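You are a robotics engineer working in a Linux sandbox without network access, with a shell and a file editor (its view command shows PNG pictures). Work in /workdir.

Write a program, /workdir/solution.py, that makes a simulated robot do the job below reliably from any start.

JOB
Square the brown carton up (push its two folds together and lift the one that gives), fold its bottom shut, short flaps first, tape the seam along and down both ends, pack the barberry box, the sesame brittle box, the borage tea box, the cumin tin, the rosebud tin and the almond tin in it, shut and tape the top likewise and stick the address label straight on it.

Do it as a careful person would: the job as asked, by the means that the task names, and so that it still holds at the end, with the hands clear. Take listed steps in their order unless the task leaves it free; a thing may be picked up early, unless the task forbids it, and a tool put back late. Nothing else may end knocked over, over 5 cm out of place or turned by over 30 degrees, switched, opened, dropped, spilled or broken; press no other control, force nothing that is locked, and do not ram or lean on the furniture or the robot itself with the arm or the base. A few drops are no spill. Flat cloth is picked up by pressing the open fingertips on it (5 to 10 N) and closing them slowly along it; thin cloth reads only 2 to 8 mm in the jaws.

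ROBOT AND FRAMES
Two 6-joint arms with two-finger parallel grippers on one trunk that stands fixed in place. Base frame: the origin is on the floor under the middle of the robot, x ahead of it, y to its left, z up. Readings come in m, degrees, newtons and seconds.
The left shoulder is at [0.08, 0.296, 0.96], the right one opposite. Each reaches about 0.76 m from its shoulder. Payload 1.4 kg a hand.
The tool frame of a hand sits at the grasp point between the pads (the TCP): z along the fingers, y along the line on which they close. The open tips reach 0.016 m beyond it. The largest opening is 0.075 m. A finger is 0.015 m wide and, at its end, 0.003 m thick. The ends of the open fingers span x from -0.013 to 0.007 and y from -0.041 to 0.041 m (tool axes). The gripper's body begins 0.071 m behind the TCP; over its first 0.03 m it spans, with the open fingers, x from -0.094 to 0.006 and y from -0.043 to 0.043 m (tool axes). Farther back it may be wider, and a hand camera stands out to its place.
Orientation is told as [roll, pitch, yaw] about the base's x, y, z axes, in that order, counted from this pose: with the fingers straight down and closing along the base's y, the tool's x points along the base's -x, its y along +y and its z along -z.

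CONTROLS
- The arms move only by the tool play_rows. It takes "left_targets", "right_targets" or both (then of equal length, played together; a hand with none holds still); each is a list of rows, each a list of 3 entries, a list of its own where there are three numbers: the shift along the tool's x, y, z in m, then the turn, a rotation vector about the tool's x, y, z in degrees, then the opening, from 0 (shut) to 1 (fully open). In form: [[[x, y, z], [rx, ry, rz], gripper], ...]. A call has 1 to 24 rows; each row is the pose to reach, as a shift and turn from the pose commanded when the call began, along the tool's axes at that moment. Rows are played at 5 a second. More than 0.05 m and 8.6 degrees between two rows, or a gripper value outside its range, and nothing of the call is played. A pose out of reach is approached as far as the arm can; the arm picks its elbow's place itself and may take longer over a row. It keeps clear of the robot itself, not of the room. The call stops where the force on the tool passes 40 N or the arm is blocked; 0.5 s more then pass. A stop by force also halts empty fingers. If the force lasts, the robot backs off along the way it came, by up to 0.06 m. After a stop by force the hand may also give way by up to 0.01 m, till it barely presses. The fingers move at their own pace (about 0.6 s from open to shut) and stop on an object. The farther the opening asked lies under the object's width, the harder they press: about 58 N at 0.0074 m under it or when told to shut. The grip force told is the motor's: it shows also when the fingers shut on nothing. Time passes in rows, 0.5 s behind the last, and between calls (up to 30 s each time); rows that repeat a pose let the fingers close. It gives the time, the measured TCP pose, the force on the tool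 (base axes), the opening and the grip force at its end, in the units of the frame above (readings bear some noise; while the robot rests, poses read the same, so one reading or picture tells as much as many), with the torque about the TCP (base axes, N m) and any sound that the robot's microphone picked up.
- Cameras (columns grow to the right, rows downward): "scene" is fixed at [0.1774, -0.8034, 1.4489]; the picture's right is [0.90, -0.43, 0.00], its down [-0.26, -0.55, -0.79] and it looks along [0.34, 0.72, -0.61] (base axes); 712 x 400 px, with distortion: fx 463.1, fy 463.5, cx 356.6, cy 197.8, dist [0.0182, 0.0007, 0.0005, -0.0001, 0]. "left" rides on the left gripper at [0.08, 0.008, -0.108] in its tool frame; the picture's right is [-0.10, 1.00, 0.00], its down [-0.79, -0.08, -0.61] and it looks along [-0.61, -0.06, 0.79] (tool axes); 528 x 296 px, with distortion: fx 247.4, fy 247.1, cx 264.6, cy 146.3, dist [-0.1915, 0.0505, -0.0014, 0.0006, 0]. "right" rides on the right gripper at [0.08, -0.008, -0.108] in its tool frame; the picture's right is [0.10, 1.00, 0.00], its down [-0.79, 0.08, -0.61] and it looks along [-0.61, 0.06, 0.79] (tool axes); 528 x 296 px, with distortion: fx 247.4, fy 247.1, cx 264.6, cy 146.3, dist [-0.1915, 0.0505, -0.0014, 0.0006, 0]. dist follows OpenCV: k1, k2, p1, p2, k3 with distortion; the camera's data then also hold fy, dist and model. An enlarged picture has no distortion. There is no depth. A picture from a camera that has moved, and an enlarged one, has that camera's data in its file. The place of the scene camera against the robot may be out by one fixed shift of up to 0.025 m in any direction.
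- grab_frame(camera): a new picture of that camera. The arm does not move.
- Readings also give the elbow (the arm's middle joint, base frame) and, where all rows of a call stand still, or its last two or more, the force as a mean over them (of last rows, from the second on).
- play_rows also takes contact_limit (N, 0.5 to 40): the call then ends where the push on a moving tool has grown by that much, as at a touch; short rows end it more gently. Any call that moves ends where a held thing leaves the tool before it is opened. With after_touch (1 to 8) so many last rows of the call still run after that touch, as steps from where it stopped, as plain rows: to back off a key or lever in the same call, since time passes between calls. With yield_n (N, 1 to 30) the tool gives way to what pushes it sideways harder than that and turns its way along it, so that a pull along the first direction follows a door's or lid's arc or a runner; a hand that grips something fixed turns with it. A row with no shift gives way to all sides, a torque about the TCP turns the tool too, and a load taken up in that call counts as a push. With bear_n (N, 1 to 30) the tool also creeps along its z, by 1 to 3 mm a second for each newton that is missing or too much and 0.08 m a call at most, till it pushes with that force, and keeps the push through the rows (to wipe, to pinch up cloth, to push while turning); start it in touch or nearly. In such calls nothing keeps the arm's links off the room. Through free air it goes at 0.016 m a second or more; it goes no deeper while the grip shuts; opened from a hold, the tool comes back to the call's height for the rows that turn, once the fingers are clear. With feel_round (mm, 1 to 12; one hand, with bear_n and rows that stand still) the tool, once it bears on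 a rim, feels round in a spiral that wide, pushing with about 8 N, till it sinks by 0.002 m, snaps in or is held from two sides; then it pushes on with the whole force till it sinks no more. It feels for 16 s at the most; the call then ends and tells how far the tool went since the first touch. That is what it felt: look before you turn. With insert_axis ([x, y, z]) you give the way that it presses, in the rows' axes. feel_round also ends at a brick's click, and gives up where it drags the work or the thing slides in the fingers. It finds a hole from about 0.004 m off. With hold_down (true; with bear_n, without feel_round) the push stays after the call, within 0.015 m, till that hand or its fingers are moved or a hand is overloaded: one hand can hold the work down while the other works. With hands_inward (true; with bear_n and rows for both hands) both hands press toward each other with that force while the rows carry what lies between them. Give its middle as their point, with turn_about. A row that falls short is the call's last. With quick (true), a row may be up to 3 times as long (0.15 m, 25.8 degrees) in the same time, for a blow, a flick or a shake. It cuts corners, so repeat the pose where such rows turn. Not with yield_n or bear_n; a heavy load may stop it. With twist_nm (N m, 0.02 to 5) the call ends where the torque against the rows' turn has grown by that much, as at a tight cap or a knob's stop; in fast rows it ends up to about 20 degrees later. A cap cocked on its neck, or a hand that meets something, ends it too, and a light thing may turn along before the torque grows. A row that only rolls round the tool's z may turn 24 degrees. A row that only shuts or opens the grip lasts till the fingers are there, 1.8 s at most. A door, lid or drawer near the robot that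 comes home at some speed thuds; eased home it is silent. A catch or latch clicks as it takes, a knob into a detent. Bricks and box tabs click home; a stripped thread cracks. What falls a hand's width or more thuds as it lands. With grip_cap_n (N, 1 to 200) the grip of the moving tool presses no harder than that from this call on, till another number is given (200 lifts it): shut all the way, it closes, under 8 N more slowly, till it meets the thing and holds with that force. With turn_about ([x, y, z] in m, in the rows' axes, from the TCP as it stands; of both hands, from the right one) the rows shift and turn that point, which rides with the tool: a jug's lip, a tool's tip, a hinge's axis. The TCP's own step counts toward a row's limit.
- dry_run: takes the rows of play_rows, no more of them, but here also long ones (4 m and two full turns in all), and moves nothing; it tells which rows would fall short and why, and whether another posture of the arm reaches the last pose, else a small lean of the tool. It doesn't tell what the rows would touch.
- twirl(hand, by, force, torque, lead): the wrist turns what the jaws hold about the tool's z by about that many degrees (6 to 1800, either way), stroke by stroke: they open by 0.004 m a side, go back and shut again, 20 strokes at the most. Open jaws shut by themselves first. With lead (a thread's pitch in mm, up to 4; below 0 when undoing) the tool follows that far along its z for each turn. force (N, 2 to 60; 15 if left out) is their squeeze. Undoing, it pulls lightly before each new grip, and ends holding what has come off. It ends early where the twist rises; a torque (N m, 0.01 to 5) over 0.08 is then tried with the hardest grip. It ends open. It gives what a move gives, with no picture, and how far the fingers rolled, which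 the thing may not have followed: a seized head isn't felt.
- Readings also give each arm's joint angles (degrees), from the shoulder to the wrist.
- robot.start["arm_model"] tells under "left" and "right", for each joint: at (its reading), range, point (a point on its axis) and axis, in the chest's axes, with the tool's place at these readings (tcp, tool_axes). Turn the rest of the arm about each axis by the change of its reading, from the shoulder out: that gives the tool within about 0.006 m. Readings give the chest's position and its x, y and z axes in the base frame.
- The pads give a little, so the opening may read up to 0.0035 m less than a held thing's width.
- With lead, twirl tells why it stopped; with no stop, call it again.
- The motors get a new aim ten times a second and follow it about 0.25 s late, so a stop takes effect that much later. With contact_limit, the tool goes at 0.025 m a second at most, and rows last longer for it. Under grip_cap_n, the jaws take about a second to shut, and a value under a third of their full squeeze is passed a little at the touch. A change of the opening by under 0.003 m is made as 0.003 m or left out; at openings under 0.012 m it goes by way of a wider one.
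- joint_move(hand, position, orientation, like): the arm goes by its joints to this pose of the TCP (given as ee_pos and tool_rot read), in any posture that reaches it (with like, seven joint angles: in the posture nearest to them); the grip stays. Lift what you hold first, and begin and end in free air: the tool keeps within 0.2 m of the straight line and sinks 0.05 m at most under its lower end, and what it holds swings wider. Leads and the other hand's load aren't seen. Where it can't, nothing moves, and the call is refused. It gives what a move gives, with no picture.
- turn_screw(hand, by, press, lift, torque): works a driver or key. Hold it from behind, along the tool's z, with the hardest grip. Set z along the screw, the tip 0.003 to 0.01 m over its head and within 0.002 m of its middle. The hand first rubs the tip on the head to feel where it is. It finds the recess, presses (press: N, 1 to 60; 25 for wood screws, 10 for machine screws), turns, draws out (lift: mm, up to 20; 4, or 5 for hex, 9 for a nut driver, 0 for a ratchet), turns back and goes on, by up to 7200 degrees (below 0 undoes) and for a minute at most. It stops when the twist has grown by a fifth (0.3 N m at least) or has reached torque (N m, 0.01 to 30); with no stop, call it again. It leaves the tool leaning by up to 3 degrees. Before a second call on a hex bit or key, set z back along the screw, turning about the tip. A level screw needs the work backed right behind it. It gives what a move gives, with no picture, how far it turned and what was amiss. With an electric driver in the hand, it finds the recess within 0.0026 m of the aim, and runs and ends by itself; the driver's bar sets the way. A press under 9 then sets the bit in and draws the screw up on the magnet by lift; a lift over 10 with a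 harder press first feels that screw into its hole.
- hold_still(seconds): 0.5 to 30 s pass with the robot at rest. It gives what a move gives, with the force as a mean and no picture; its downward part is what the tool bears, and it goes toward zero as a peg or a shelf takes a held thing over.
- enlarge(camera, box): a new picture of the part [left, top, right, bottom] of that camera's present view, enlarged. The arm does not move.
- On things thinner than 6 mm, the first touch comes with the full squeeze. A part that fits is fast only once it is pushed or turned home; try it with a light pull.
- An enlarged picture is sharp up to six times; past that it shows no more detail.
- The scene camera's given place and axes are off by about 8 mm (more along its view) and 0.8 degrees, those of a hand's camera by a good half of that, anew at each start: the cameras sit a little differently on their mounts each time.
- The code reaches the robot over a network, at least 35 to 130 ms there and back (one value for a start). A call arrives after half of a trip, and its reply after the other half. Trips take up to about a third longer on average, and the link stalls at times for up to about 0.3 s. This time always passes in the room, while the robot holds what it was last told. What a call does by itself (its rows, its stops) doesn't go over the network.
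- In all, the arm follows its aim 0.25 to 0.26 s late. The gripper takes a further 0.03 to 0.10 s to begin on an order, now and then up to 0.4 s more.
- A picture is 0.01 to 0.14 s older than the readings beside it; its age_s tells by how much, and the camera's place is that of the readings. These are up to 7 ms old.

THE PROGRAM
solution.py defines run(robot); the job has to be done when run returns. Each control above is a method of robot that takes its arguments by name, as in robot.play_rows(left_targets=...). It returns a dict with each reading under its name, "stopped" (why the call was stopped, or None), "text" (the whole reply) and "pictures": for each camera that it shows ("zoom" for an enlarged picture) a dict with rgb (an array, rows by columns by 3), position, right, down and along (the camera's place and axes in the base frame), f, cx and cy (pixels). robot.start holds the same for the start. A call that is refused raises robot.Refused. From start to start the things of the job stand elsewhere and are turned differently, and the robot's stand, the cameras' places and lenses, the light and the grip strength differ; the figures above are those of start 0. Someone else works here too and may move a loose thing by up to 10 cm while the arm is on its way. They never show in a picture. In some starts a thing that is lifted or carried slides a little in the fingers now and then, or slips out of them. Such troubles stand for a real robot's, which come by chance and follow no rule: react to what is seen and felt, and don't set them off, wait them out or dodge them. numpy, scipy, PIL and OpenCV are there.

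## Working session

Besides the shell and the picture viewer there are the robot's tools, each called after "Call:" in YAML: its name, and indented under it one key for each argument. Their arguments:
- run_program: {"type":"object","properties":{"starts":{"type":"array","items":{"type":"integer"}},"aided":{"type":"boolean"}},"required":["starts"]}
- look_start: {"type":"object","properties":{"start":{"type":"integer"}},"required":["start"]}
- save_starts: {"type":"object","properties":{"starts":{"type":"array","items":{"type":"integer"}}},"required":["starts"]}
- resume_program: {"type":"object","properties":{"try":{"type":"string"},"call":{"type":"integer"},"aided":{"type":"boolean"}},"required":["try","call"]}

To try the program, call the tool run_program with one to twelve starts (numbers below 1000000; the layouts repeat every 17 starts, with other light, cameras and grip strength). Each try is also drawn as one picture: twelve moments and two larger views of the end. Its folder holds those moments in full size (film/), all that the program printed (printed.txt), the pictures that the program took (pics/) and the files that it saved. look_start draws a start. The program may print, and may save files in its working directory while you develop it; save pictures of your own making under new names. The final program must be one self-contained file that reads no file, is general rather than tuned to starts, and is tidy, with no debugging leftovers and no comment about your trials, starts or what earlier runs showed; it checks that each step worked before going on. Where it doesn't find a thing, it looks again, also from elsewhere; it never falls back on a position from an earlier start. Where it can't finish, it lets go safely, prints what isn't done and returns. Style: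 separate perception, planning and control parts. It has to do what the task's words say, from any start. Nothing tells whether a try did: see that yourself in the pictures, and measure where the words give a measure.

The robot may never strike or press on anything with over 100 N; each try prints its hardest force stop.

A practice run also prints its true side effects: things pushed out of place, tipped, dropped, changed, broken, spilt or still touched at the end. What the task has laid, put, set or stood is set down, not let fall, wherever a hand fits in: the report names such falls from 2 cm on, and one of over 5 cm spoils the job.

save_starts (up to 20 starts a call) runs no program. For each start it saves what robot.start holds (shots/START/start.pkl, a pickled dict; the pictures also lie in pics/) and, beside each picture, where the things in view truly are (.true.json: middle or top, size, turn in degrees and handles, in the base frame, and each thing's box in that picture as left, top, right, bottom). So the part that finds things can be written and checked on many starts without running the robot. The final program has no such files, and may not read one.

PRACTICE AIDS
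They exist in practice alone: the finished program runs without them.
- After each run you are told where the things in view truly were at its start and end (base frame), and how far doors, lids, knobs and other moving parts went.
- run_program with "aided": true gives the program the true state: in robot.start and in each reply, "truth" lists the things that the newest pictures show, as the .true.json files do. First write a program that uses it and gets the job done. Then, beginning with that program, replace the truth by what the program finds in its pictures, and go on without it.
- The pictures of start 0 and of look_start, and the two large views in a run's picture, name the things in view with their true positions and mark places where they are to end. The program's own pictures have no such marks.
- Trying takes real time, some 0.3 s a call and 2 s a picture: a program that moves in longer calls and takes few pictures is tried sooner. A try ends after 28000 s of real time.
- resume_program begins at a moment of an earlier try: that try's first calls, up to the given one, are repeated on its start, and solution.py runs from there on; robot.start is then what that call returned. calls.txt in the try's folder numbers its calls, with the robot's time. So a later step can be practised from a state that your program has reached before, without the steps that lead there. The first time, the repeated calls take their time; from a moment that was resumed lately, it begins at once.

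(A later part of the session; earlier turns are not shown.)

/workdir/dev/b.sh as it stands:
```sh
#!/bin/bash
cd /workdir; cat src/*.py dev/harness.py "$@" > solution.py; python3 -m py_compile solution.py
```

View /workdir/view/a.png

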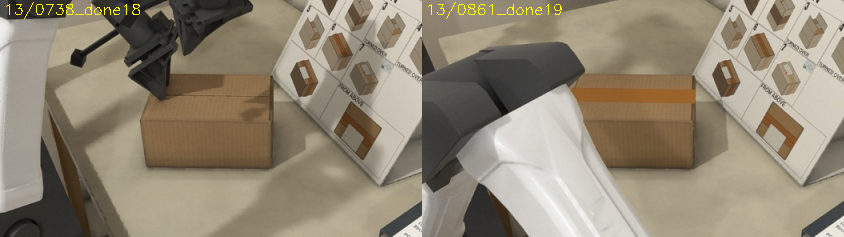

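```bash
cd /workdir; wc -l src/*.py; ls runs | tail -5; cat dev/go.sh; cat src/i_work.py
```

```text
   251 src/a_geom.py
   214 src/b_things.py
   446 src/c_see.py
   177 src/d_plan.py
   252 src/e_moves.py
   201 src/f_control.py
   191 src/g_eyes.py
   339 src/h_work.py
   371 src/i_work.py
  2442 total
077_start13
078_start13
079_start13
080_start13
081_start13
#!/bin/bash
# dev/go.sh STOP [RUN K] [extra.py] : build; with RUN K resume before step K
cd /workdir; python3 - "$@" > /tmp/x_cfg.py <<'P'
import sys,base64,zlib,glob
a=sys.argv[1:]; print('STOP =',a[0])
if len(a)>2:
    d=glob.glob(f'runs/{a[1]}')[0]; b=open(f'{d}/ck{a[2]}.pkl','rb').read()
    print('RESUME =',repr(base64.b64encode(zlib.compress(b)).decode()))
    exec(open('dev/lib.py').read()); print('try',d[5:],'call',undump(b)[3],file=sys.stderr)
else: print('RESUME = None')
P
dev/b.sh dev/x_run.py /tmp/x_cfg.py $4


FLAP_READING, HANDLE_READING = 0.003, 0.022


class Flaps(Work):
    """The open end of the standing carton."""

    def look(self, shear=0.1, flaps=(0.1, 0.1, 0.1, 0.1)):
        eyes = self.eyes
        eyes.carton_standing(eyes.views_of_carton(), shear, flaps)

    def glance(self, shear=0.1, flaps=(0.1, 0.1, 0.1, 0.1)):
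        """Fit the carton without moving the hands."""
        eyes = self.eyes
        views = [eyes.view(hand) for hand in HANDS] + [eyes.scene_at(self.world.carton.centre, 0.18)]
        eyes.carton_standing(views, shear, flaps, (0.01, 0.01, 4))

    def lead(self, x, y, degrees):
        """Lead the carton to a place by one of its flaps, taking hold anew as often as needed."""
        hands, world = self.hands, self.world
        for _ in range(5):
            degrees = heading(world.carton.u) + wrap(degrees - heading(world.carton.u))
            if math.dist((x, y), world.carton.centre[:2]) < 0.02 and abs(degrees - heading(world.carton.u)) < 7:
                return
            steps = carton_way(world.carton, x, y, degrees, 12)

            def poses(pinch, count):
                hand, side, end, pitch = pinch
                way = [flap_pinch(c, side, end, 0, pitch) for c in steps[:count]]
                return self.way_in(hand, way[0], 0.06) + way[1:]

            def progress(pinch):
                eases = (self.ease({pinch[0]: [p]}, 0.04, "carton") > 0.3 for p in poses(pinch, 13))
                return (sum(1 for _ in itertools.takewhile(bool, eases)) - 3) / 12

            pinch = best_of(carrying_pinches(), progress, "leading the carton")
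            hand, count = pinch[0], 1 + round(progress(pinch) * 12)
            way = poses(pinch, count)
            log('lead', pinch, count)  #D
            hands.park(OTHER[hand])
            hands.arrive(0.04, **{hand: way[:3]})
            hands.take_hold("flap", FLAP_READING, 40, hand)
            hands.move(0.012, **{hand: [Aim(p, Z * 1.2) for p in way[2:]] + way[-1:]})
            hands.settle(hand, within=0.003)
            world.carton = steps[count - 1]
            hands.set_grip(**{hand: 0.03})
            hands.move(**{hand: self.way_in(hand, way[-1], 0.06)[1::-1]})
            self.look(3 * (not world.carton.foot) + 0.1, (3, 3, 3, 3))
        raise Trouble("the carton does not come into place")

    def turn_round(self):
        carton = self.world.carton
        self.world.carton = Carton.standing(*carton.centre[:2], heading(-carton.u), foot=90)
        self.lead(*PACKING_SPOT)

    def pinches(self, carton):
        return {hand: flap_pinch(carton, hand, -1) for hand in HANDS}

    def hold_square(self):
        """Take both short flaps, bring the carton to its place, and pull it square."""
        hands, world = self.hands, self.world
        self.look(12 * (not world.carton.foot) + 0.1, (4, 4, 4, 4))
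        if self.ease({hand: self.way_in(hand, p) for hand, p in self.pinches(world.carton).items()}, 0.045, "carton") < 0.3:
            self.lead(*SHORT_SPOT)
        hands.arrive(0.045, **{hand: self.way_in(hand, p) for hand, p in self.pinches(world.carton).items()})
        hands.take_hold("flap", FLAP_READING, 25, *HANDS)
        steps = carton_way(world.carton, *SHORT_SPOT, 8, 90)
        hands.move(0.012, **{hand: [Aim(self.pinches(c)[hand], Z * 1.5) for c in steps] + [self.pinches(steps[-1])[hand]] for hand in HANDS})
        world.carton, pull = steps[-1], 0.0
        for _ in range(5):
            self.glance(4 * (not world.carton.foot) + 0.1)
            log('shear', world.carton.shear, world.carton.centre, heading(world.carton.u))  #D
            if abs(world.carton.shear - 90) < 1:
                return
            pull += (90 - world.carton.shear) * 0.0018
            hands.move(0.005, **{hand: shifted(p, SIDE[hand] * steps[-1].v * pull) for hand, p in self.pinches(steps[-1]).items()})
        raise Trouble("the carton does not come square")

    def fold_short(self, hand):
        """With the other hand holding the carton, fold a short flap in, well beyond flat."""
        hands, carton, other = self.hands, self.world.carton, OTHER[hand]
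        anchor, last, width = hands.aims[other].pose, 126 if carton.foot else 135, 0.041
        offset = carton.v * ((tips_of(hands.aims[hand].pose) - tips_of(flap_pinch(carton, hand, -1))) @ carton.v)

        def fold(angles, width, share=1.0):
            aims = [short_fold(carton, hand, a, width, share * np.interp(a, (0, 14, 90), (0, 4.5, 7))) for a in angles]
            hands.move(0.008, {hand: width / FULL_OPENING},
                       **{hand: [Aim(shifted(aim.pose, offset), aim.force, aim.point) for aim in aims],
                          other: [Aim(anchor, -vec(*aim.force[:2], 4)) for aim in aims]})
            log('fold', hand, angles[-1], mm(hands.lag(hand)), mm(hands.lag(other)))  #D

        fold((6, 12), 0)
        fold((18,), 0.019)
        fold((30, 45, 60, 75), width)
        width *= not carton.foot
        fold((80, 90, 105), width)
        fold((120, last), width)
        short = hands.lag(hand) @ unit(hands.aims[hand].force)
        fold((110, 90, 70, 50, 35), width, 0)
        hands.move(**{hand: self.way_in(hand, hands.aims[hand].pose)[0], other: anchor})
        if short > 0.02:
            raise Trouble(f"the {hand} short flap is caught")
        self.world.carton = carton.but(**{hand: 75})

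    def fold_shorts(self):
        hands, world = self.hands, self.world
        self.hold_square()
        self.fold_short("left")
        self.pinch_long("back")
        self.fold_short("right")
        hands.park("right")
        steps = carton_way(world.carton, *LONG_SPOT, 10)
        hands.move(0.012, left=[Aim(long_pinch(c, "back"), Z * 0.8) for c in steps] + [long_pinch(steps[-1], "back")])
        hands.settle("left", within=0.003)
        world.carton = steps[-1]
        self.eyes.view_from("right", world.carton.centre, 0.36)
        self.glance(3 * (not world.carton.foot) + 0.1)

    def pinch_long(self, side):
        carton = self.world.carton
        self.hands.arrive(0.035, left=[long_pinch(carton, side, carton.flaps[side], clear) for clear in (0.045, 0.015, 0)])
        self.hands.take_hold("flap", FLAP_READING, 200, "left")

    def twist_long(self, side, angle, down=5):
        carton = self.world.carton
        self.hands.move(0.008, left=[Aim(long_pinch(carton, side, a), -Z * down) for a in between(carton.flaps[side], angle, 4)])
        self.world.carton = carton.but(**{side: angle})

    def crease_long(self, side):
        """Twist the pinched flap as far as the arm allows, and let it go where it springs back to."""
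        hands, carton = self.hands, self.world.carton
        angle = best_of(range(76, 52, -3), lambda a: self.ease({"left": [long_pinch(carton, side, a)]}, 0, "carton"), "creasing a flap", 0.5)
        self.twist_long(side, angle)
        hands.wait(3)
        self.twist_long(side, angle * 0.56, 1)
        hands.set_grip(left=0.026)
        hands.move(0.012, left=long_pinch(carton, side, angle * 0.56, 0.045))
        self.world.carton = carton.but(left=85, right=85, **{side: angle * 0.52})
        log('creased', side, angle)  #D

    def fold_longs(self):
        """Crease the long flaps over the short ones, and press them flat."""
        hands, world = self.hands, self.world
        span = short_span(world.carton)
        hands.travel("right", backed(span, 0.1), FULL_OPENING)
        hands.move(right=backed(span, 0.04))
        hands.settle("right")
        hands.move(0.008, right=Aim(span, -Z * 2))
        self.twist_long("back", 41)
        hands.move(right=backed(span, 0.1))
        self.crease_long("back")
        self.eyes.view_from("right", world.carton.centre, 0.36)
        self.pinch_long("front")
        self.crease_long("front")
        self.press_longs()

    def press_longs(self):
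        """Push both long flaps flat, the hands' sideways forces cancelling; the left hand is left holding both."""
        hands = self.hands
        hands.travel("left", shifted(long_pushers(self.world.carton, 25)["left"].pose, Z * 0.06), SPAN)
        self.glance(flaps=(0.1, 0.1, 6, 6))
        carton = self.world.carton
        start = long_pushers(carton, min(carton.flaps.values()) - 10)
        hands.arrive(None, left=[shifted(start["left"].pose, Z * 0.05), start["left"].pose])
        hands.arrive(0, right=[shifted(start["right"].pose, Z * 0.02 - carton.v * 0.03), start["right"].pose])
        for angle, force in ((36, 0), (46, 3), (57, 6.5), (70, 8.5), (80, 9), (90, 10)):
            hands.move(0.006, **long_pushers(carton, angle, force))
        hands.move(0.006, left=Aim(long_span(carton), -Z * 13), right=hands.aims["right"])
        hands.move(0.008, left=Aim(long_span(carton), -Z * 20), right=hands.aims["right"].pose)
        hands.move(right=backed(hands.aims["right"].pose, 0.1))
        log('spanned', mm(hands.lag('left')))  #D
        self.world.carton = carton.but(left=90, right=90, front=90, back=90)
        if np.linalg.norm(hands.lag("left")) > 0.015:
            raise Trouble("the long flaps do not go down")
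        self.eyes.view_from("right", carton.centre, 0.36)
        self.glance()


class Gun(Work):
    """The tape gun."""

    OPENING = 0.06

    def grip_ease(self, place, grip):
        return self.ease({"right": self.way_in("right", place @ grip)}, self.OPENING, GUN, "carton", enough=0.012)

    def take(self, grips, *later):
        """Take the gun by the grip that also suits its later places, and tell where it lay."""
        self.eyes.seek(GUN, "right")
        lay = [self.world.places[GUN]]

        def plan():
            lay[0] = self.world.places[GUN]
            grip = best_of(grips, lambda grip: min(self.grip_ease(place, grip) for place in (*lay, *later)), "taking the tape gun", 0.7)
            return "right", grip, grip

        self.pick(GUN, plan, HANDLE_READING, self.OPENING, 200, GUN_WEIGHT)
        return lay[0]

    def lay(self, place):
        self.put("right", place, HANDLE_READING, self.OPENING)

    def crosswise_place(self):
        """A place, clear of the work, where the gun can be taken both ways round."""
        world, room = self.world, Goods.work_room()
        others, shape = Obstacles(world.solids(GUN)[1:]), balls_of(SHAPES[GUN])[::3]
        options = []
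        for x, y, skew in itertools.product(np.arange(0.24, 0.6, 0.02), np.arange(-0.66, -0.16, 0.02), (75, 90, 105, -75, -90, -105)):
            axes = turn(Z, heading(vec(x, y, 0) - ARM_BASE["right"]) + skew)
            place = pose(vec(x, y, TABLE + GUN_HEIGHT) - axes @ vec(-0.2, 0.034, 0), axes)
            footing = world.room_on_table(apply(place, [(0, 0, 0), (-0.17, 0, 0), (-0.17, 0.09, 0), (-0.1, 0.1, 0)]))
            if footing > 0:
                balls = put(place, shape)
                options.append((min(footing + 0.01, others.distance(balls), balls_apart(balls, room) + 0.01, 0.04) - abs(abs(skew) - 90) * 1e-4, place))
        options = sorted((option for option in options if option[0] > 0.008), key=lambda option: -option[0])
        grips = TAPING_GRIP, best_of(CARRYING_GRIPS, lambda grip: self.grip_ease(world.places[GUN], grip), "taking the tape gun", 0.7)
        return best_of(options, lambda o: min(o[0] / 0.03, *[self.grip_ease(o[1], grip) for grip in grips]), "the tape gun", 0.9)[1]

    def lay_crosswise(self):
        if self.grip_ease(self.world.places[GUN], TAPING_GRIP) < 0.3:
            self.carry(self.crosswise_place())

    def carry(self, place):
        self.take(CARRYING_GRIPS, place)
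        self.lay(place)

    def put_back(self):
        self.carry(self.world.gun_home)

    def roll(self, row, left=None):
        """Bring the roller to a row of the track, making up for how far it lagged across its push."""
        hands, carton = self.hands, self.world.carton
        gun, force = gun_at(carton, *row[:3]), carton.u * row[3] - Z * row[4]
        normal = unit(force) if force.any() else force
        self.drift -= normal * (self.drift @ normal)
        gun = shifted(gun, self.felt + self.drift)
        hands.move(0.007, right=Aim(gun @ inverse(hands.held["right"].place), force, gun[:3, 3]), **({"left": left(force)} if left else {}))
        lag = hands.lag("right") - self.drift
        self.drift = np.clip(self.drift + 0.4 * (lag - normal * (lag @ normal)), -0.015, 0.015)
        log('roll', mm(row[:2]), row[2:], mm([lag @ carton.u, lag @ carton.v, lag[2]]), *hands.sounds[-1:])  #D
        hands.sounds.append('')  #D
        return lag

    def tape(self):
        """With the left hand on the long flaps, run the tape up one end, along the seam and down the other end."""
        hands, carton = self.hands, self.world.carton
        rest = self.take([TAPING_GRIP])
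        first, second = tape_track()
        self.drift, self.felt, span = np.zeros(3), np.zeros(3), hands.aims["left"].pose
        hands.travel("right", gun_at(carton, -SEAM_END - 0.025, -0.02, 0) @ TAPING_GRIP)
        for _ in range(2):
            self.roll((-SEAM_END - 0.012, -TAB, 0, 0, 0))
        for row in first:
            self.roll(row, lambda force: Aim(span, -vec(*force[:2] * 0.7, 21 - row[4] * 0.6)))
        anchor = lid_anchor(carton)
        hands.move(0.01, left=[span, shifted(span, Z * 0.04)])
        hands.move(grips={"left": 0}, left=[shifted(span, Z * 0.05 + carton.v * 0.08), shifted(anchor, Z * 0.04 + carton.v * 0.02), anchor])
        for row in second:
            self.roll(row, lambda force: Aim(anchor, -vec(*force[:2] * 0.7, 14)))
        hands.sounds.clear()
        for lean in range(46, 15, -6):
            self.roll(cutting(lean))
            if any("snap" in sound for sound in hands.sounds):
                break
        self.roll((SEAM_END + 0.025, -TAB, lean, 0, 0), lambda force: anchor)
        hands.move(left=shifted(anchor, Z * 0.05), right=gun_at(carton, SEAM_END + 0.03, 0.04, lean) @ TAPING_GRIP)
        hands.park("left")
        self.lay(rest)


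class Shut(Work):
    """The carton with its upper end taped."""

    def look(self):
        Flaps(self.hands, self.eyes).look()

    def clamp(self, rows, half, force, lift):
        """Take the carton between the fingertips, lead them through rows of (point, heading, pitch), and let go."""
        hands = self.hands

        def aims(row, spare=0.0, force=0.0, lift=0.0):
            return {hand: Aim(p, -SIDE[hand] * level(row[1]) * force + Z * lift) for hand, p in wall_pushers(*row, half, spare).items()}

        hands.arrive(0, **{hand: [aims(rows[0], spare)[hand].pose for spare in (0.035, 0.008)] for hand in HANDS})
        hands.move(0.008, **aims(rows[0], 0, force))
        hands.move(0.011, **{hand: [aims(row, 0, force, lift)[hand] for row in rows[1:]] for hand in HANDS})
        log('clamp', [mm(hands.lag(h)) for h in HANDS])  #D
        hands.move(0.008, **aims(rows[-1], 0, force, -1))
        hands.move(0.01, **aims(rows[-1], 0.03))

    def turn_over(self):
        """Tip the carton on to its far end, and from there on to its taped bottom."""
        self.look()
        carton = self.world.carton
        self.clamp(quarter_turn(vec(*(carton.centre + carton.u * 0.02)[:2], 0), heading(carton.u) - 90, (0.42, 0), (0.13, 0.12), (55, -17)), 0.079, 7, 1)
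        self.world.carton = None
        self.clamp(quarter_turn(vec(0.406, 0, 0), 90, (0.42, 0), (0.075, 0.11), (52, -20)), 0.079, 7, 1)
        self.world.carton = Carton.standing(0.413, 0, 0, foot=90)
        self.hands.move(**{hand: shifted(self.hands.aims[hand].pose, SIDE[hand] * Y * 0.04 + Z * 0.02) for hand in HANDS})
        Flaps(self.hands, self.eyes).look(flaps=(5, 5, 5, 5))

    def push_aside(self):
        self.look()
        steps = carton_way(self.world.carton, *LABEL_SPOT, 6)
        self.clamp([(c.centre + Z * 0.01, heading(c.u) - 90, 20) for c in steps], 0.079, 9, 1.5)
        self.world.carton = steps[-1]
        self.look()


class Label(Work):
    def stick(self):
        hands, world = self.hands, self.world
        self.eyes.seek(LABEL, "right")
        feeder, carton = world.places[LABEL], world.carton
        place = lying(*(carton.lid() + carton.v * 0.026)[:2], wrap(heading(carton.u), 180), carton.lid()[2] + 0.001)

        def ease(side):
            grip = feeder @ label_grip(side)
            return self.ease({"right": [backed(grip, 0.04), grip, label_lowered(place, side, 0.09), label_lowered(place, side, 0)]},
                             0.034, LABEL, "carton", enough=0.01)

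        side = best_of((1, -1), ease, "taking the label")
        grip, away = feeder @ label_grip(side), feeder[:3, 0]
        hands.arrive(0.034, right=[shifted(grip, Z * 0.01 - away * 0.05), shifted(grip, -away * 0.025), grip])
        hands.set_grip(200, right=0)
        hands.move(0.008, right=shifted(grip, Z * 0.07 - away * 0.05))
        hands.move(right=shifted(grip, Z * 0.13 - away * 0.05))
        hands.travel("right", label_lowered(place, side, 0.1))
        hands.settle("right")
        hands.move(0.008, right=[label_lowered(place, side, height) for height in (0.06, 0.045, 0.03, 0.015, 0)])
        press = label_press(place, 0.03)
        hands.arrive(0.03, left=[shifted(press, Z * 0.05), shifted(press, Z * 0.008)])
        hands.move(0.008, left=Aim(press, -Z * 12))
        leave = label_lowered(place, side, 0.003, 30)
        hands.move(right=leave)
        hands.set_grip(right=0.009)
        hands.move(0.005, right=shifted(leave, -place[:3, 0] * 0.07))
        hands.move(right=shifted(leave, Z * 0.04 - place[:3, 0] * 0.09))
        for along in (0.047, 0.01, -0.015, -0.043):
            hands.move(left=[press, shifted(press, Z * 0.02)])
            press = label_press(place, along)
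            hands.move(left=[shifted(press, Z * 0.02), press])
            hands.move(0.008, left=Aim(press, -Z * 10))
        hands.move(left=[press, shifted(press, Z * 0.05)])


def survey(hands, eyes):
    for hand in HANDS:
        hands.resync(hand)
    hands.park(*HANDS)
    eyes.survey(eyes.tour())
    hands.world.gun_home = hands.world.places.get(GUN)


def steps_of(hands, eyes):
    goods, flat, flaps, gun, shut, label = (kind(hands, eyes) for kind in (Goods, Flat, Flaps, Gun, Shut, Label))
    names = list(BERTHS)

    def packing(names):
        return [(f"pack the {name}", functools.partial(goods.pack, name)) for name in names]

    def closing(end):
        return [(f"fold the short {end} flaps", flaps.fold_shorts), (f"fold the long {end} flaps", flaps.fold_longs), (f"tape the {end}", gun.tape)]

    return [("look over the table", functools.partial(survey, hands, eyes)), ("lay the tape gun ready", gun.lay_crosswise),
            ("make room", goods.clear), ("square the carton", flat.square), ("stand the carton up", flat.stand_up),
            *closing("bottom"), ("turn the carton over", shut.turn_over), ("set the carton for packing", lambda: flaps.lead(*PACKING_SPOT)),
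            *packing(names[:2]), ("turn the carton round", flaps.turn_round), *packing(names[2:]), *closing("top"),
            ("set the carton for the label", shut.push_aside), ("put the tape gun back", gun.put_back), ("stick the label on", label.stick),
            ("take the hands clear", lambda: hands.park(*HANDS))]
```

```bash
cd /workdir; cat src/e_moves.py; cat src/f_control.py
```

```text
# ======================================================================================
# Planning: the hands' poses for each piece of work
# ======================================================================================

def leaning(camera_side, *leans):
    """Fingers down, then the hand's top tipped toward each (direction, degrees) in turn."""
    axes = tool_axes(-Z, camera_side)
    for direction, degrees in leans:
        axes = turn(cross(Z, direction), degrees) @ axes
    return axes


def between(a, b, count):
    """Even steps from a to b, without a itself."""
    return [a + (b - a) * (k + 1) / count for k in range(count)]


def way_in(arm, p, by=0.075):
    """Poses from clear above a grip down to it."""
    return [relaxed(arm, shifted(backed(p, by * 0.4), Z * by * 0.6)), relaxed(arm, shifted(backed(p, by * 0.2), Z * by * 0.3), 2), p]


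# Boxes and tins

# Along and across the carton, height over the table; the hand's tilt, lean and twist; the grip's offset.
# The wrist clears the flaps only over the far row, so the carton is turned half round after the first two.
BERTHS = {
    "sesame brittle box": (0.034, 0.032, 0.013, 18, 20, 6, -0.004),
    "almond tin": (-0.058, 0.032, 0.014, 26, 18, 10, 0),
    "barberry box": (0.034, 0.032, 0.015, 19, 20, 4, 0),
    "borage tea box": (-0.058, 0.032, 0.015, 23, 19, 6, -0.008),
    "rosebud tin": (-0.004, -0.03, 0.043, 1, 14, 1, 0),
    "cumin tin": (0.005, 0.033, 0.049, 2, 16, 1, 0),
}


def good_grip(name, spin, tilt, offset=0.0, depth=0.022):
    """A tool pose in a good's frame; a positive tilt raises the camera's side."""
    side = level(spin)
    return at_tips(side * offset + Z * (GOODS[name].half[2] - depth), leaning(side, (-side, tilt)))


def spins_of(name):
    return range(0, 360, 30 if GOODS[name].round else 180)


def width_of(name):
    return 2 * GOODS[name].half[1]


def packing_grip(name, spin):
    return good_grip(name, spin, BERTHS[name][3], BERTHS[name][6], 0.017)


def fetching_grips(name):
    """Pairs of a grip and the tool pose to close in, handiest first. A good turns to fit the jaws as they close."""
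    options = []
    for spin, tilt, lean, twist in itertools.product(spins_of(name), (0, -18, 18, -35, 30, -47), (0, 18, -18), (0, 18, -18)):
        if not (GOODS[name].round and (lean or twist)):
            grip = good_grip(name, spin, tilt, 0.006 * sind(tilt))
            askew = turned_about(turned_about(grip, tips_of(grip), level(spin), lean), tips_of(grip), Z, twist)
            options.append((abs(tilt) + 2 * abs(lean) + 2 * abs(twist), grip, askew))
    return [option[1:] for option in sorted(options, key=lambda option: option[0])]


def berth(carton, name, leaned=True):
    """A good's place in the carton: as it is let go, leaning clear of the wall, or as it then rests."""
    along, across, height, _, lean, twist, _ = BERTHS[name]
    end, row = np.sign(along), np.sign(across)
    axes = turn(Z, heading(carton.u * end) - row * end * twist) @ turn(X, -row * end * lean * leaned)
    lowest = GOODS[name].moved(pose(axes=axes)).corners()[:, 2].min()
    return pose(vec(*(carton.centre + carton.u * along + carton.v * across)[:2], TABLE + height - lowest - 0.006 * (not leaned)), axes)


def way_into_carton(arm, carton, name):
    """From above the carton's middle line down to a berth."""
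    p = berth(carton, name) @ packing_grip(name, 0)
    across, lean = BERTHS[name][1], BERTHS[name][4] * np.sign(BERTHS[name][1])
    way = []
    for height, early in ((0.235, 1), (0.18, 1), (0.135, 1), (0.1, 0.45)):
        straight = turned_about(p, tips_of(p), cross(Z, carton.v), lean * early)
        way.append(relaxed(arm, shifted(straight, Z * (TABLE + height - tips_of(p)[2]) - carton.v * across * early), 3))
    return way + [shifted(p, Z * 0.008), p]


# The carton's places for each piece of work: x, y and the heading of its length.
SHORT_SPOT, LONG_SPOT, PACKING_SPOT, LABEL_SPOT = (0.43, 0.0, 95), (0.46, 0.0, 150), (0.42, 0.08, 57), (0.45, 0.07, 195)


def carton_way(carton, x, y, degrees, count, shear=None):
    """The carton at even steps from where it stands to another place."""
    now = vec(*carton.centre[:2], heading(carton.u), carton.shear)
    goal = vec(x, y, degrees, shear or carton.shear)
    return [Carton.standing(*values, carton.flaps.values(), carton.foot) for values in [now, *between(now, goal, count)]]


# The flat carton

def fold_pushers(carton, leans=(38, 30), pitches=(0, 0), offset=0.0, angle=0.0, spare=0.0):
    """Shut hands at the two folds of a carton on its side that has opened by an angle."""
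    u, front = carton.u, vec(*carton.wall("front")[0][:2], TABLE) + carton.up * offset
    angle = max(angle, carton.shear if carton.shear > 3.5 else 2)
    points = (front + u * (0.114 + spare) + Z * 0.0022,
              front - u * (0.114 + spare + Carton.WIDTH * cosd(angle)) + Z * Carton.WIDTH * sind(angle))
    pitches = pitches[0], pitches[1] + max(0, angle - 30) * 0.2
    return {hand: at_tips(point, leaning(carton.up, (carton.up, pitch), (SIDE[hand] * u, lean)))
            for hand, point, lean, pitch in zip(HANDS, points, leans, pitches)}


def lifting_grip(carton, hand, lean, dip=28):
    """A hand round the upper bottom flap of a carton on its side."""
    away, inward = -carton.up, -SIDE[hand] * carton.u
    axes = tool_axes((away * cosd(dip) - Z * sind(dip)) * cosd(lean) + inward * sind(lean), -inward)
    return pose(carton.on_flap("back", 0, 0.042)[0] - Z * 0.012, axes)


def standing_up(carton, hand, lean):
    """The way of the lifting grip that stands the tube on its other end."""
    away, start = -carton.up, lifting_grip(carton, hand, lean)[:3, 3]
    return [pose(vec(*start[:2], TABLE + z) + away * far, lifting_grip(carton, hand, lean, dip)[:3, :3])
            for far, z, dip in ((0, 0.195, 60), (0.02, 0.245, 85), (0.06, 0.25, 92), (0.1, 0.25, 92), (0.115, 0.238, 90), (0.11, 0.233, 90))]


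# Flaps

SPAN = 0.042



def flap_pinch(carton, side, end, along=0.008, pitch=32):
    """Fingers round an upright flap, the hand's top and camera toward one end of that flap."""
    toward = end * (carton.w if side in HANDS else carton.u)
    return pose(carton.on_flap(side, 0, 0.066)[0] + toward * along, leaning(toward, (toward, pitch)))


def on_outer_face(carton, side, angle, reach, along, axes, width, force=0.0):
    """The aim of a hand whose outer fingertip pushes on a flap's outer face."""
    point, normal = carton.on_flap(side, angle, reach)
    point = point + along + normal * Carton.CARD / 2
    outer = axes[:, 1] * np.sign(axes[:, 1] @ carton.wall(side)[1])
    return Aim(at_tips(point - outer * max(width / 2, 0.002), axes), -normal * force, point)


def short_fold(carton, hand, angle, width, force):
    lean, pitch = np.interp(angle, (0, 12, 30, 70, 130), (0, -5, 8, 14, 8)), np.interp(angle, (20, 80), (32, 21))
    axes = leaning(-carton.v, (-carton.v, pitch), (SIDE[hand] * carton.u, lean))
    return on_outer_face(carton, hand, angle, 0.053, 0, axes, width, force)


def long_pinch(carton, side, angle=0, clear=0.0):
    """The left hand round the left end of a long flap, or some way clear of it."""
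    axes = leaning(carton.u, (carton.u, 68), (carton.wall(side)[1], -angle))
    return at_tips(carton.on_flap(side, angle, 0.055 + clear * 0.9)[0] + carton.u * (0.088 + clear * 0.4), axes)


def long_pushers(carton, angle, force=0.0):
    """The left hand on the back flap, its free finger raised, and the right hand a little ahead on the front flap."""
    left, right = leaning(carton.u, (carton.u, 35), (carton.v, 25)), leaning(carton.u, (carton.u, -22), (-carton.v, 40))
    return {"left": on_outer_face(carton, "back", angle, 0.056, carton.u * 0.085, left, SPAN, force),
            "right": on_outer_face(carton, "front", min(90, angle + 5), 0.058, carton.u * 0.04, right, 0, force)}


def long_span(carton):
    """The left hand with a fingertip on each of the shut long flaps."""
    return at_tips(carton.lid() + carton.u * 0.085, leaning(carton.u, (carton.u, 35)))


def short_span(carton):
    """The right hand, wide open, pressing both short flaps down."""
    return at_tips(carton.lid() - carton.v * 0.022 - Z * 0.017, leaning(-carton.v, (-carton.v, 25)))


def lid_anchor(carton):
    """The shut left hand on the back flap, out of the gun's way."""
    return at_tips(carton.lid() + carton.v * 0.055 + Z * 0.002, tool_axes(-Z - level(heading(carton.u) - 50), carton.u))


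def carrying_pinches():
    """Ways for one hand to lead the open carton by a flap: hand, flap, end and pitch."""
    return [(hand, side, end, pitch) for pitch in (15, 30, 0) for side in Carton.SIDES[::-1] for hand in HANDS for end in (1, -1)]


# The shut carton

def wall_pushers(point, across, pitch, half, spare=0.0):
    """Shut hands on two opposite walls; across is the heading from the right hand to the left one."""
    u, near = level(across), level(across + 90)
    return {hand: at_tips(point + SIDE[hand] * u * (half + spare), leaning(near, (near, pitch), (SIDE[hand] * u, 35))) for hand in HANDS}


def quarter_turn(start, across, end, lever, pitches):
    """Rows of (point, heading, pitch) for the hands to tip the carton away. lever: from its far lower edge, back and up."""
    rows, apex = [], math.degrees(math.atan2(*lever))
    for share in np.linspace(0, 1, 9):
        tipped = min((pitches[0] - pitches[1]) * share, apex)
        point = start + (vec(0.37, end[1], 0) - start) * share
        point[2] = TABLE + lever[0] * sind(tipped) + lever[1] * cosd(tipped) + 0.014 * (share > 0)
        rows.append((point, across + (90 - across) * min(1, share * 1.5), pitches[0] + (pitches[1] - pitches[0]) * share))
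    return rows + [(point, 90, pitches[1]) for point in between(rows[-1][0], vec(*end, TABLE + lever[0]), 4)]


# The tape gun

ROLLER = 0.012
SEAM_END = Carton.LENGTH / 2 + Carton.CARD + ROLLER
TAB = 0.055
CARRYING_GRIPS = [pose((along, 0.034, -0.002), leaning(-X, (-X, tilt))) for along, tilt in ((-0.215, 0), (-0.21, 10), (-0.219, -8))]
TAPING_GRIP = pose((-0.185, 0.034, -0.002), leaning(X, (-X, 20)))


def gun_at(carton, along, height, lean):
    """The gun head down, its roller's middle along the seam and over the lid, its handle leaning ahead."""
    x, y = -Z * cosd(lean) - carton.u * sind(lean), Z * sind(lean) - carton.u * cosd(lean)
    return pose(carton.lid() + carton.u * along + Z * height, np.column_stack([x, y, cross(x, y)]))


def tape_track():
    """For each stretch of the tape, rows of (along, height, lean, push along, push down)."""
    end, low = SEAM_END, -TAB
    up = [(-end, z, 0, 5.5, 0) for z in (low, *between(low, -0.008, 4))]
    over = [(-end, 0.002, 0, 3, 0), (-end + 0.003, 0.012, 0, 1, 0), (-end + 0.013, 0.017, 0, 0, 0), (-end + 0.024, 0.015, 0, 0, 1)]
    first = [(along, ROLLER, 0, 0, 9) for along in (-end + 0.026, *between(-end + 0.026, 0, 6))]
    second = [(along, ROLLER, min(54, along * 600), 0, 8) for along in between(0, end - 0.026, 7)]
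    round_ = [(end - 0.016, 0.014, 54, 0, 1), (end - 0.002, 0.014, 54, 0, 0), (end + 0.005, -0.002, 54, 0, 0),
              (end + 0.005, -0.017, 54, 0, 0), (end, -0.019, 54, -2, 0)]
    down = [(end, z, 52, -5.5, 0) for z in (-0.02, *between(-0.02, low - 0.003, 3))]
    return up + over + first, second + round_ + down


def cutting(lean):
    """The row in which the gun, tipped back, brings its blade to the end wall."""
    return SEAM_END - ROLLER + max(ROLLER, 0.0256 * cosd(lean) - 0.012 * sind(lean)), -TAB - 0.003, lean, -5.5, 0


# The label

def label_grip(side, dip=20):
    """A tool pose in the label's frame, round its free end."""
    return at_tips(vec(-0.037, 0, 0), tool_axes(X * cosd(dip) - Z * sind(dip), Y * side))


def label_lowered(place, side, height, dip=25):
    """The grip as the hanging label is lowered to its place, far end first."""
    slack = 0.094 - math.sqrt(0.094 ** 2 - min(height, 0.055) ** 2)
    return shifted(place @ label_grip(side, dip), Z * (height + 0.003) + place[:3, 0] * slack)


def label_press(place, along, across=0.0):
    left = place[:3, 1]
    return at_tips(apply(place, (along, across, 0.001)), leaning(left, (left, 35)))


# ======================================================================================
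# Control: the two hands, in true poses and wanted forces
# ======================================================================================

FULL_OPENING = 0.075
PARKED = {"left": vec(50, -20, 110, 60, 0, 0), "right": vec(-85, -20, 110, 60, 0, 0)}


class Held:
    """A thing in a hand: its place in the tool frame, and its weight."""

    def __init__(self, name, place, weight=0.0, middle=(0, 0, 0)):
        self.name, self.place, self.weight, self.middle = name, place, weight, apply(place, middle)
        self.balls = balls_of(solids_of(name, place))


class Hands:
    def __init__(self, robot, world):
        self.robot, self.world = robot, world
        self.arms = {hand: Arm(hand) for hand in HANDS}
        self.held = dict.fromkeys(HANDS)
        self.grip = dict.fromkeys(HANDS, 1.0)
        self.trim = {hand: np.zeros(6) for hand in HANDS}
        self.sense = {hand: np.zeros(6) for hand in HANDS}
        self.ordered, self.aims, self.angles, self.sounds = {}, {}, {}, []
        self.take(robot.start)

    # Readings

    def take(self, reply):
        self.reply = {key: value for key, value in reply.items() if key != "pictures"}
        self.sounds += [line for line in reply.get("text", "").splitlines() if line.startswith("heard")]
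        for hand in HANDS:
            q = joints_for(hand, self.read_pose(hand))[0]
            change = q - self.angles.get(hand, q)
            self.sense[hand] = np.where(np.abs(change) > 0.3, np.sign(change), self.sense[hand])
            self.angles[hand] = q

    def read_pose(self, hand):
        return pose(self.reply[hand + "_ee_pos"], from_angles(*self.reply[hand + "_tool_rot"]))

    def slack(self, hand):
        """How far the links are from their readings, but for the fixed offsets."""
        loads = self.loads(hand, self.aims[hand]) if hand in self.aims else ()
        return self.arms[hand].give(self.angles[hand] + self.arms[hand].offsets, loads) - GEAR_LAG * self.sense[hand]

    def joints(self, hand):
        return self.angles[hand] + self.arms[hand].offsets + self.slack(hand)

    def pose(self, hand):
        return self.arms[hand].pose_at(self.joints(hand))

    def width(self, hand):
        return self.reply[hand + "_grip_width"]

    def loads(self, hand, aim):
        held = self.held[hand]
        return [(aim.force, aim.point)] + ([(Z * held.weight, apply(aim.pose, held.middle))] if held else [])

    def balls(self, hand):
        return arm_balls(self.arms[hand], self.joints(hand), self.width(hand), self.held[hand] and self.held[hand].balls)

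    def space(self, hand, *without, width=None, alone=False):
        width = self.width(hand) if width is None else width
        other = None if alone else self.balls(OTHER[hand])
        return Space(self.arms[hand], width, self.world.solids(*without), other, self.held[hand] and self.held[hand].balls)

    # Movements

    def resync(self, hand):
        """Order the hand to where it is, so that the ordered pose is known again."""
        here = self.read_pose(hand)
        self.ordered[hand], self.trim[hand] = here, np.zeros(6)
        self.aims[hand] = Aim(self.pose(hand))
        try:
            self.take(self.robot.joint_move(hand=hand, position=here[:3, 3].tolist(), orientation=to_angles(here[:3, :3]).tolist()))
        except self.robot.Refused:
            pass

    def play(self, rows, grips=None, **options):
        """Play ordered poses, given as one list for each hand that moves."""
        self.grip.update(grips or {})
        count = max(map(len, rows.values()))
        rows = {hand: poses + poses[-1:] * (count - len(poses)) for hand, poses in rows.items()}
        for first in range(0, count, 24):
            targets = {}
            for hand, poses in rows.items():
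                steps = [inverse(self.ordered[hand]) @ p for p in poses[first:first + 24]]
                targets[hand + "_targets"] = [[s[:3, 3].tolist(), turn_vector(s).tolist(), float(self.grip[hand])] for s in steps]
            try:
                self.take(self.robot.play_rows(**targets, **options))
            except self.robot.Refused as refusal:
                raise Trouble(f"a move was refused ({refusal})") from None
            reason = self.reply["stopped"] or next((line for line in self.reply["text"].splitlines() if "short" in line), None)
            if reason:
                for hand in rows:
                    self.resync(hand)
                raise Trouble(f"a move ended early ({reason})")
            self.ordered.update({hand: poses[first:first + 24][-1] for hand, poses in rows.items()})

    def order(self, hand, aim):
        q = self.arms[hand].order(aim.pose, self.loads(hand, aim)) + self.trim[hand]
        within = np.clip(q, JOINT_LOW + 0.7, JOINT_HIGH - 0.7)
        if np.abs(q - within).max() > 5 or self.arms[hand].joints(aim.pose)[1] < -5:
            raise Trouble(f"the {hand} hand cannot reach where it is needed")
        return arm_frames(hand, within)[1]

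    def move(self, step=0.02, grips=None, options=None, **paths):
        """Take each named hand straight through its poses or aims; lists of one length keep in step."""
        paths = {hand: [a if isinstance(a, Aim) else Aim(a) for a in (way if isinstance(way, list) else [way])]
                 for hand, way in paths.items()}
        count = max(map(len, paths.values()))
        orders = {hand: [self.ordered[hand]] + [self.order(hand, aim) for aim in way + way[-1:] * (count - len(way))]
                  for hand, way in paths.items()}
        rows = {hand: [] for hand in paths}
        for k in range(count):
            gaps = [gap(way[k], way[k + 1]) for way in orders.values()]
            parts = max(1, *[math.ceil(max(far / step, angle / min(7.5, 500 * step))) for far, angle in gaps])
            for hand, way in orders.items():
                rows[hand] += [within_limits(hand, blend(way[k], way[k + 1], (n + 1) / parts)) for n in range(parts)]
        self.aims.update({hand: way[-1] for hand, way in paths.items()})
        self.play(rows, grips, **(options or {}))

    def wait(self, seconds):
        self.take(self.robot.hold_still(seconds=seconds))

    def settle(self, *hands, within=0.0012):
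        """Make up for the joints' friction at the present aims, in free air."""
        for _ in range(3):
            off = [hand for hand in hands if np.linalg.norm(self.lag(hand)) > within]
            if not off:
                break
            for hand in off:
                self.trim[hand] += 0.8 * (self.arms[hand].joints(self.aims[hand].pose)[0] - self.joints(hand))
            self.move(**{hand: self.aims[hand] for hand in off})

    def lag(self, hand):
        """From the point of the present aim as it is to where it should be."""
        aim = self.aims[hand]
        return aim.point - apply(self.pose(hand) @ inverse(aim.pose), aim.point)

    def set_grip(self, squeeze=None, **widths):
        """Open or shut to widths in metres; squeeze caps the grip force."""
        rows = {hand: [self.ordered[hand]] for hand in widths}
        self.play(rows, {hand: min(1.0, width / FULL_OPENING) for hand, width in widths.items()},
                  **({"grip_cap_n": squeeze} if squeeze else {}))
        if squeeze:
            self.play({hand: poses * 3 for hand, poses in rows.items()})

    def travel(self, hand, goal, width=None):
        """Go through free air to a pose or to joint angles, and open to a width on the way."""
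        arm = self.arms[hand]
        start, goal = self.joints(hand), goal if goal.ndim == 1 else arm.joints(goal)[0]
        space = self.space(hand, width=max(self.width(hand), width or 0))
        route = space.route(start, goal) or space.route(start, goal, 0.012)
        if route is None:
            raise Trouble(f"the {hand} arm finds no way")
        self.trim[hand], rows = np.zeros(6), [self.ordered[hand]]
        for q in route:
            fine = [self.order(hand, Aim(arm.pose_at(start + (q - start) * share)))
                    for share in np.linspace(0, 1, 3 + int(np.abs(q - start) @ JOINT_REACH / 0.01))]
            for p, following in zip(fine, fine[1:]):
                far, angle = gap(rows[-1], following)
                if far > (0.025 if self.held[hand] else 0.04) or angle > 7:
                    rows += spaced(rows[-1], p)
            rows += spaced(rows[-1], fine[-1]) + [fine[-1]]
            start = q
        self.aims[hand] = Aim(arm.pose_at(goal))
        self.play({hand: rows[1:]}, None if width is None else {hand: min(1.0, width / FULL_OPENING)})

    def arrive(self, width, step=0.02, **ways):
        """Travel to the first of some poses, go straight on through the others, and settle."""
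        for hand, way in ways.items():
            self.travel(hand, way[0], width)
        self.move(step, **{hand: way[1:] for hand, way in ways.items()})
        self.settle(*ways)

    def take_hold(self, what, thickness, squeeze, *hands):
        self.set_grip(squeeze, **dict.fromkeys(hands, 0))
        self.check_hold(what, thickness, *hands)

    def check_hold(self, what, thickness, *hands):
        if any(abs(self.width(hand) - thickness) > min(0.005, thickness * 0.6) for hand in hands):
            raise Trouble(f"the {what} is not in the fingers")

    def park(self, *hands):
        for hand in hands:
            if np.abs(self.joints(hand) - PARKED[hand]).max() > 3:
                self.travel(hand, PARKED[hand])


def spaced(a, b):
    far, angle = gap(a, b)
    parts = max(1, math.ceil(max(far / 0.045, angle / 8)))
    return [blend(a, b, (n + 1) / parts) for n in range(parts)]


def within_limits(hand, p):
    return arm_frames(hand, np.clip(joints_for(hand, p)[0], JOINT_LOW + 0.7, JOINT_HIGH - 0.7))[1]
```

```bash
cd /workdir; cat dev/x_run.py; cat /tmp/af.py; cat /tmp/tr.py; cat dev/b.sh
```

```text
import copy
EYES = None
def snap(tag, point=None, radius=0.2, cams=()):
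    """debug picture from the scene camera, and from hands"""
    W = EYES.hands.world
    point = point if point is not None else (W.carton.centre if W.carton else vec(0.42, 0, 0.82))
    ims = [cv2.resize(v.rgb, (528, 296)) for v in [EYES.scene_at(point, radius)] + [EYES.view(c) for c in cams]]
    cv2.imwrite(f'snap_{ROBOT.calls:04d}_{tag}.jpg', np.hstack(ims)[:, :, ::-1])
def carton_err(c):
    t = TRUTH.get('brown carton')
    if not t or c is None: return ''
    w = min((c.wall(s)[0] - t['centre'] for s in ('front', 'back')), key=np.linalg.norm)
    return f"err {mm(w)} {wrap(heading(c.u) - t['yaw'], 180):.1f}d"
def keep(tag, views, solids, extra):
    sheet([overlay(v, solids, size=300) for v in views[-4:]], min(4, len(views)), f'ov_{ROBOT.calls:04d}_{tag}.jpg')
    vs = [copy.copy(v) for v in views]
    for v in vs: v.classes = None
    dump((vs, EYES.hands.world, EYES.calibration, EYES.white, dict(TRUTH), extra), f'fit_{ROBOT.calls:04d}_{tag}.pkl')
_fit_carton, _spot = Eyes.fit_carton, Eyes.spot
def fit_carton(s, shape, guess, spread, views, *a, **k):
    before, fit = s.hands.world.carton, None
    try: fit = _fit_carton(s, shape, guess, spread, views, *a, **k); return fit
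    finally:
        c = s.hands.world.carton; keep('carton', views, c.solids(), (before, guess, spread))
        if fit: log('FIT', mm(fit.values[:2]), np.round(fit.values[2:], 1), 'moved', mm(fit.values[:2] - guess[:2]), f'n{fit.count} s{fit.share:.2f}', carton_err(c))
def spot(s, name, views, *a, **k):
    W = s.hands.world; before = W.places.get(name); ok = _spot(s, name, views, *a, **k)
    if name in W.places: keep(name[:4], views, solids_of(name, W.places[name]), (name, before))
    log('SPOT', ok, errs(W, TRUTH, [name])); return ok
Eyes.fit_carton, Eyes.spot = fit_carton, spot
def run(robot):
    global ROBOT, EYES
    ROBOT = robot = Proxy(robot)
    if RESUME:
        H, E, k0, robot.calls = undump(zlib.decompress(base64.b64decode(RESUME))); H.robot = robot; H.take(robot.start)
    else:
        H = Hands(robot, World()); E = Eyes(H); k0 = 0
    EYES = E
    if 'before' in globals(): before(H, E)
    for k, (name, step) in list(enumerate(steps_of(H, E)))[k0:STOP]:
        log('==', k, name, f't={robot.clock:.0f}')
        try: step()
        except Exception as e:
            log('FAIL', k, repr(e), '>'.join(f'{x.name}:{x.lineno}' for x in traceback.extract_tb(e.__traceback__)[1:]))
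            snap('fail', radius=0.25, cams=HANDS); dump((H, E), 'fail.pkl'); break
        if k == 0: log(errs(H.world, TRUTH))
        elif k >= SNAP_FROM: snap(f'done{k}', radius=0.22); log('done', k, state())
        E2 = copy.copy(E); E2.overview = copy.copy(E.overview); slim(E2); E2.overview.screens = []
        dump((H, E2, k + 1, robot.calls), f'ck{k + 1}.pkl')
    if 'after' in globals(): after(H, E)
TRACE = False; SNAP_FROM = 7
def state():
    t = TRUTH.get('brown carton')
    if not t: return ''
    i = TRUTH.get('brown carton inside', {}); s = ''
    for end in ('bottom', 'top'):
        s += ' ' + end[0] + ':' + ','.join(f"{TRUTH[k]['now']:.0f}" if k in TRUTH else '-' for k in (f'brown carton {x} {end} flap' for x in Carton.SIDES))
    return f"C{mm(i.get('top', t['centre']))} y{t['yaw']:.0f} t{t.get('tilt', 0)} sh{TRUTH.get('brown carton left wall', {}).get('now', 0):.0f}" + s
_play = Hands.play
def play(s, rows, *a, **k):
    try: _play(s, rows, *a, **k)
    finally:
        if TRACE:
            f = [x for x in traceback.extract_stack() if x.name not in ('play', 'move', 'set_grip', 'settle', 'travel', 'arrive', 'take_hold')][-1]
            old = dict(TRUTH); TRUTH.clear(); s.robot.grab_frame(camera='scene'); st = state(); TRUTH.update({**old, **TRUTH})
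            log(f'  {f.name}:{f.lineno}', *[h[0].upper() + mm(s.lag(h)) for h in rows], st)
Hands.play = play
def after(H, E):
    c = H.world.carton
    H.park(*HANDS)
    ims = [E.view_from(h, c.lid() + c.u * s * .08, .27, 45, sw).rgb for h, s, sw in (('left', 1, 0),)]
    H.park('left')
    ims += [E.view_from('right', c.lid(), .27, 70, 0).rgb]
    H.park('right')
    ims += [cv2.resize(E.scene_at(c.centre, .17).rgb, (528, 296))]
    cv2.imwrite('snap_9999_after.jpg', np.hstack(ims)[:, :, ::-1])
TRACE = True
#!/bin/bash
cd /workdir; cat src/*.py dev/harness.py "$@" > solution.py; python3 -m py_compile solution.py
```

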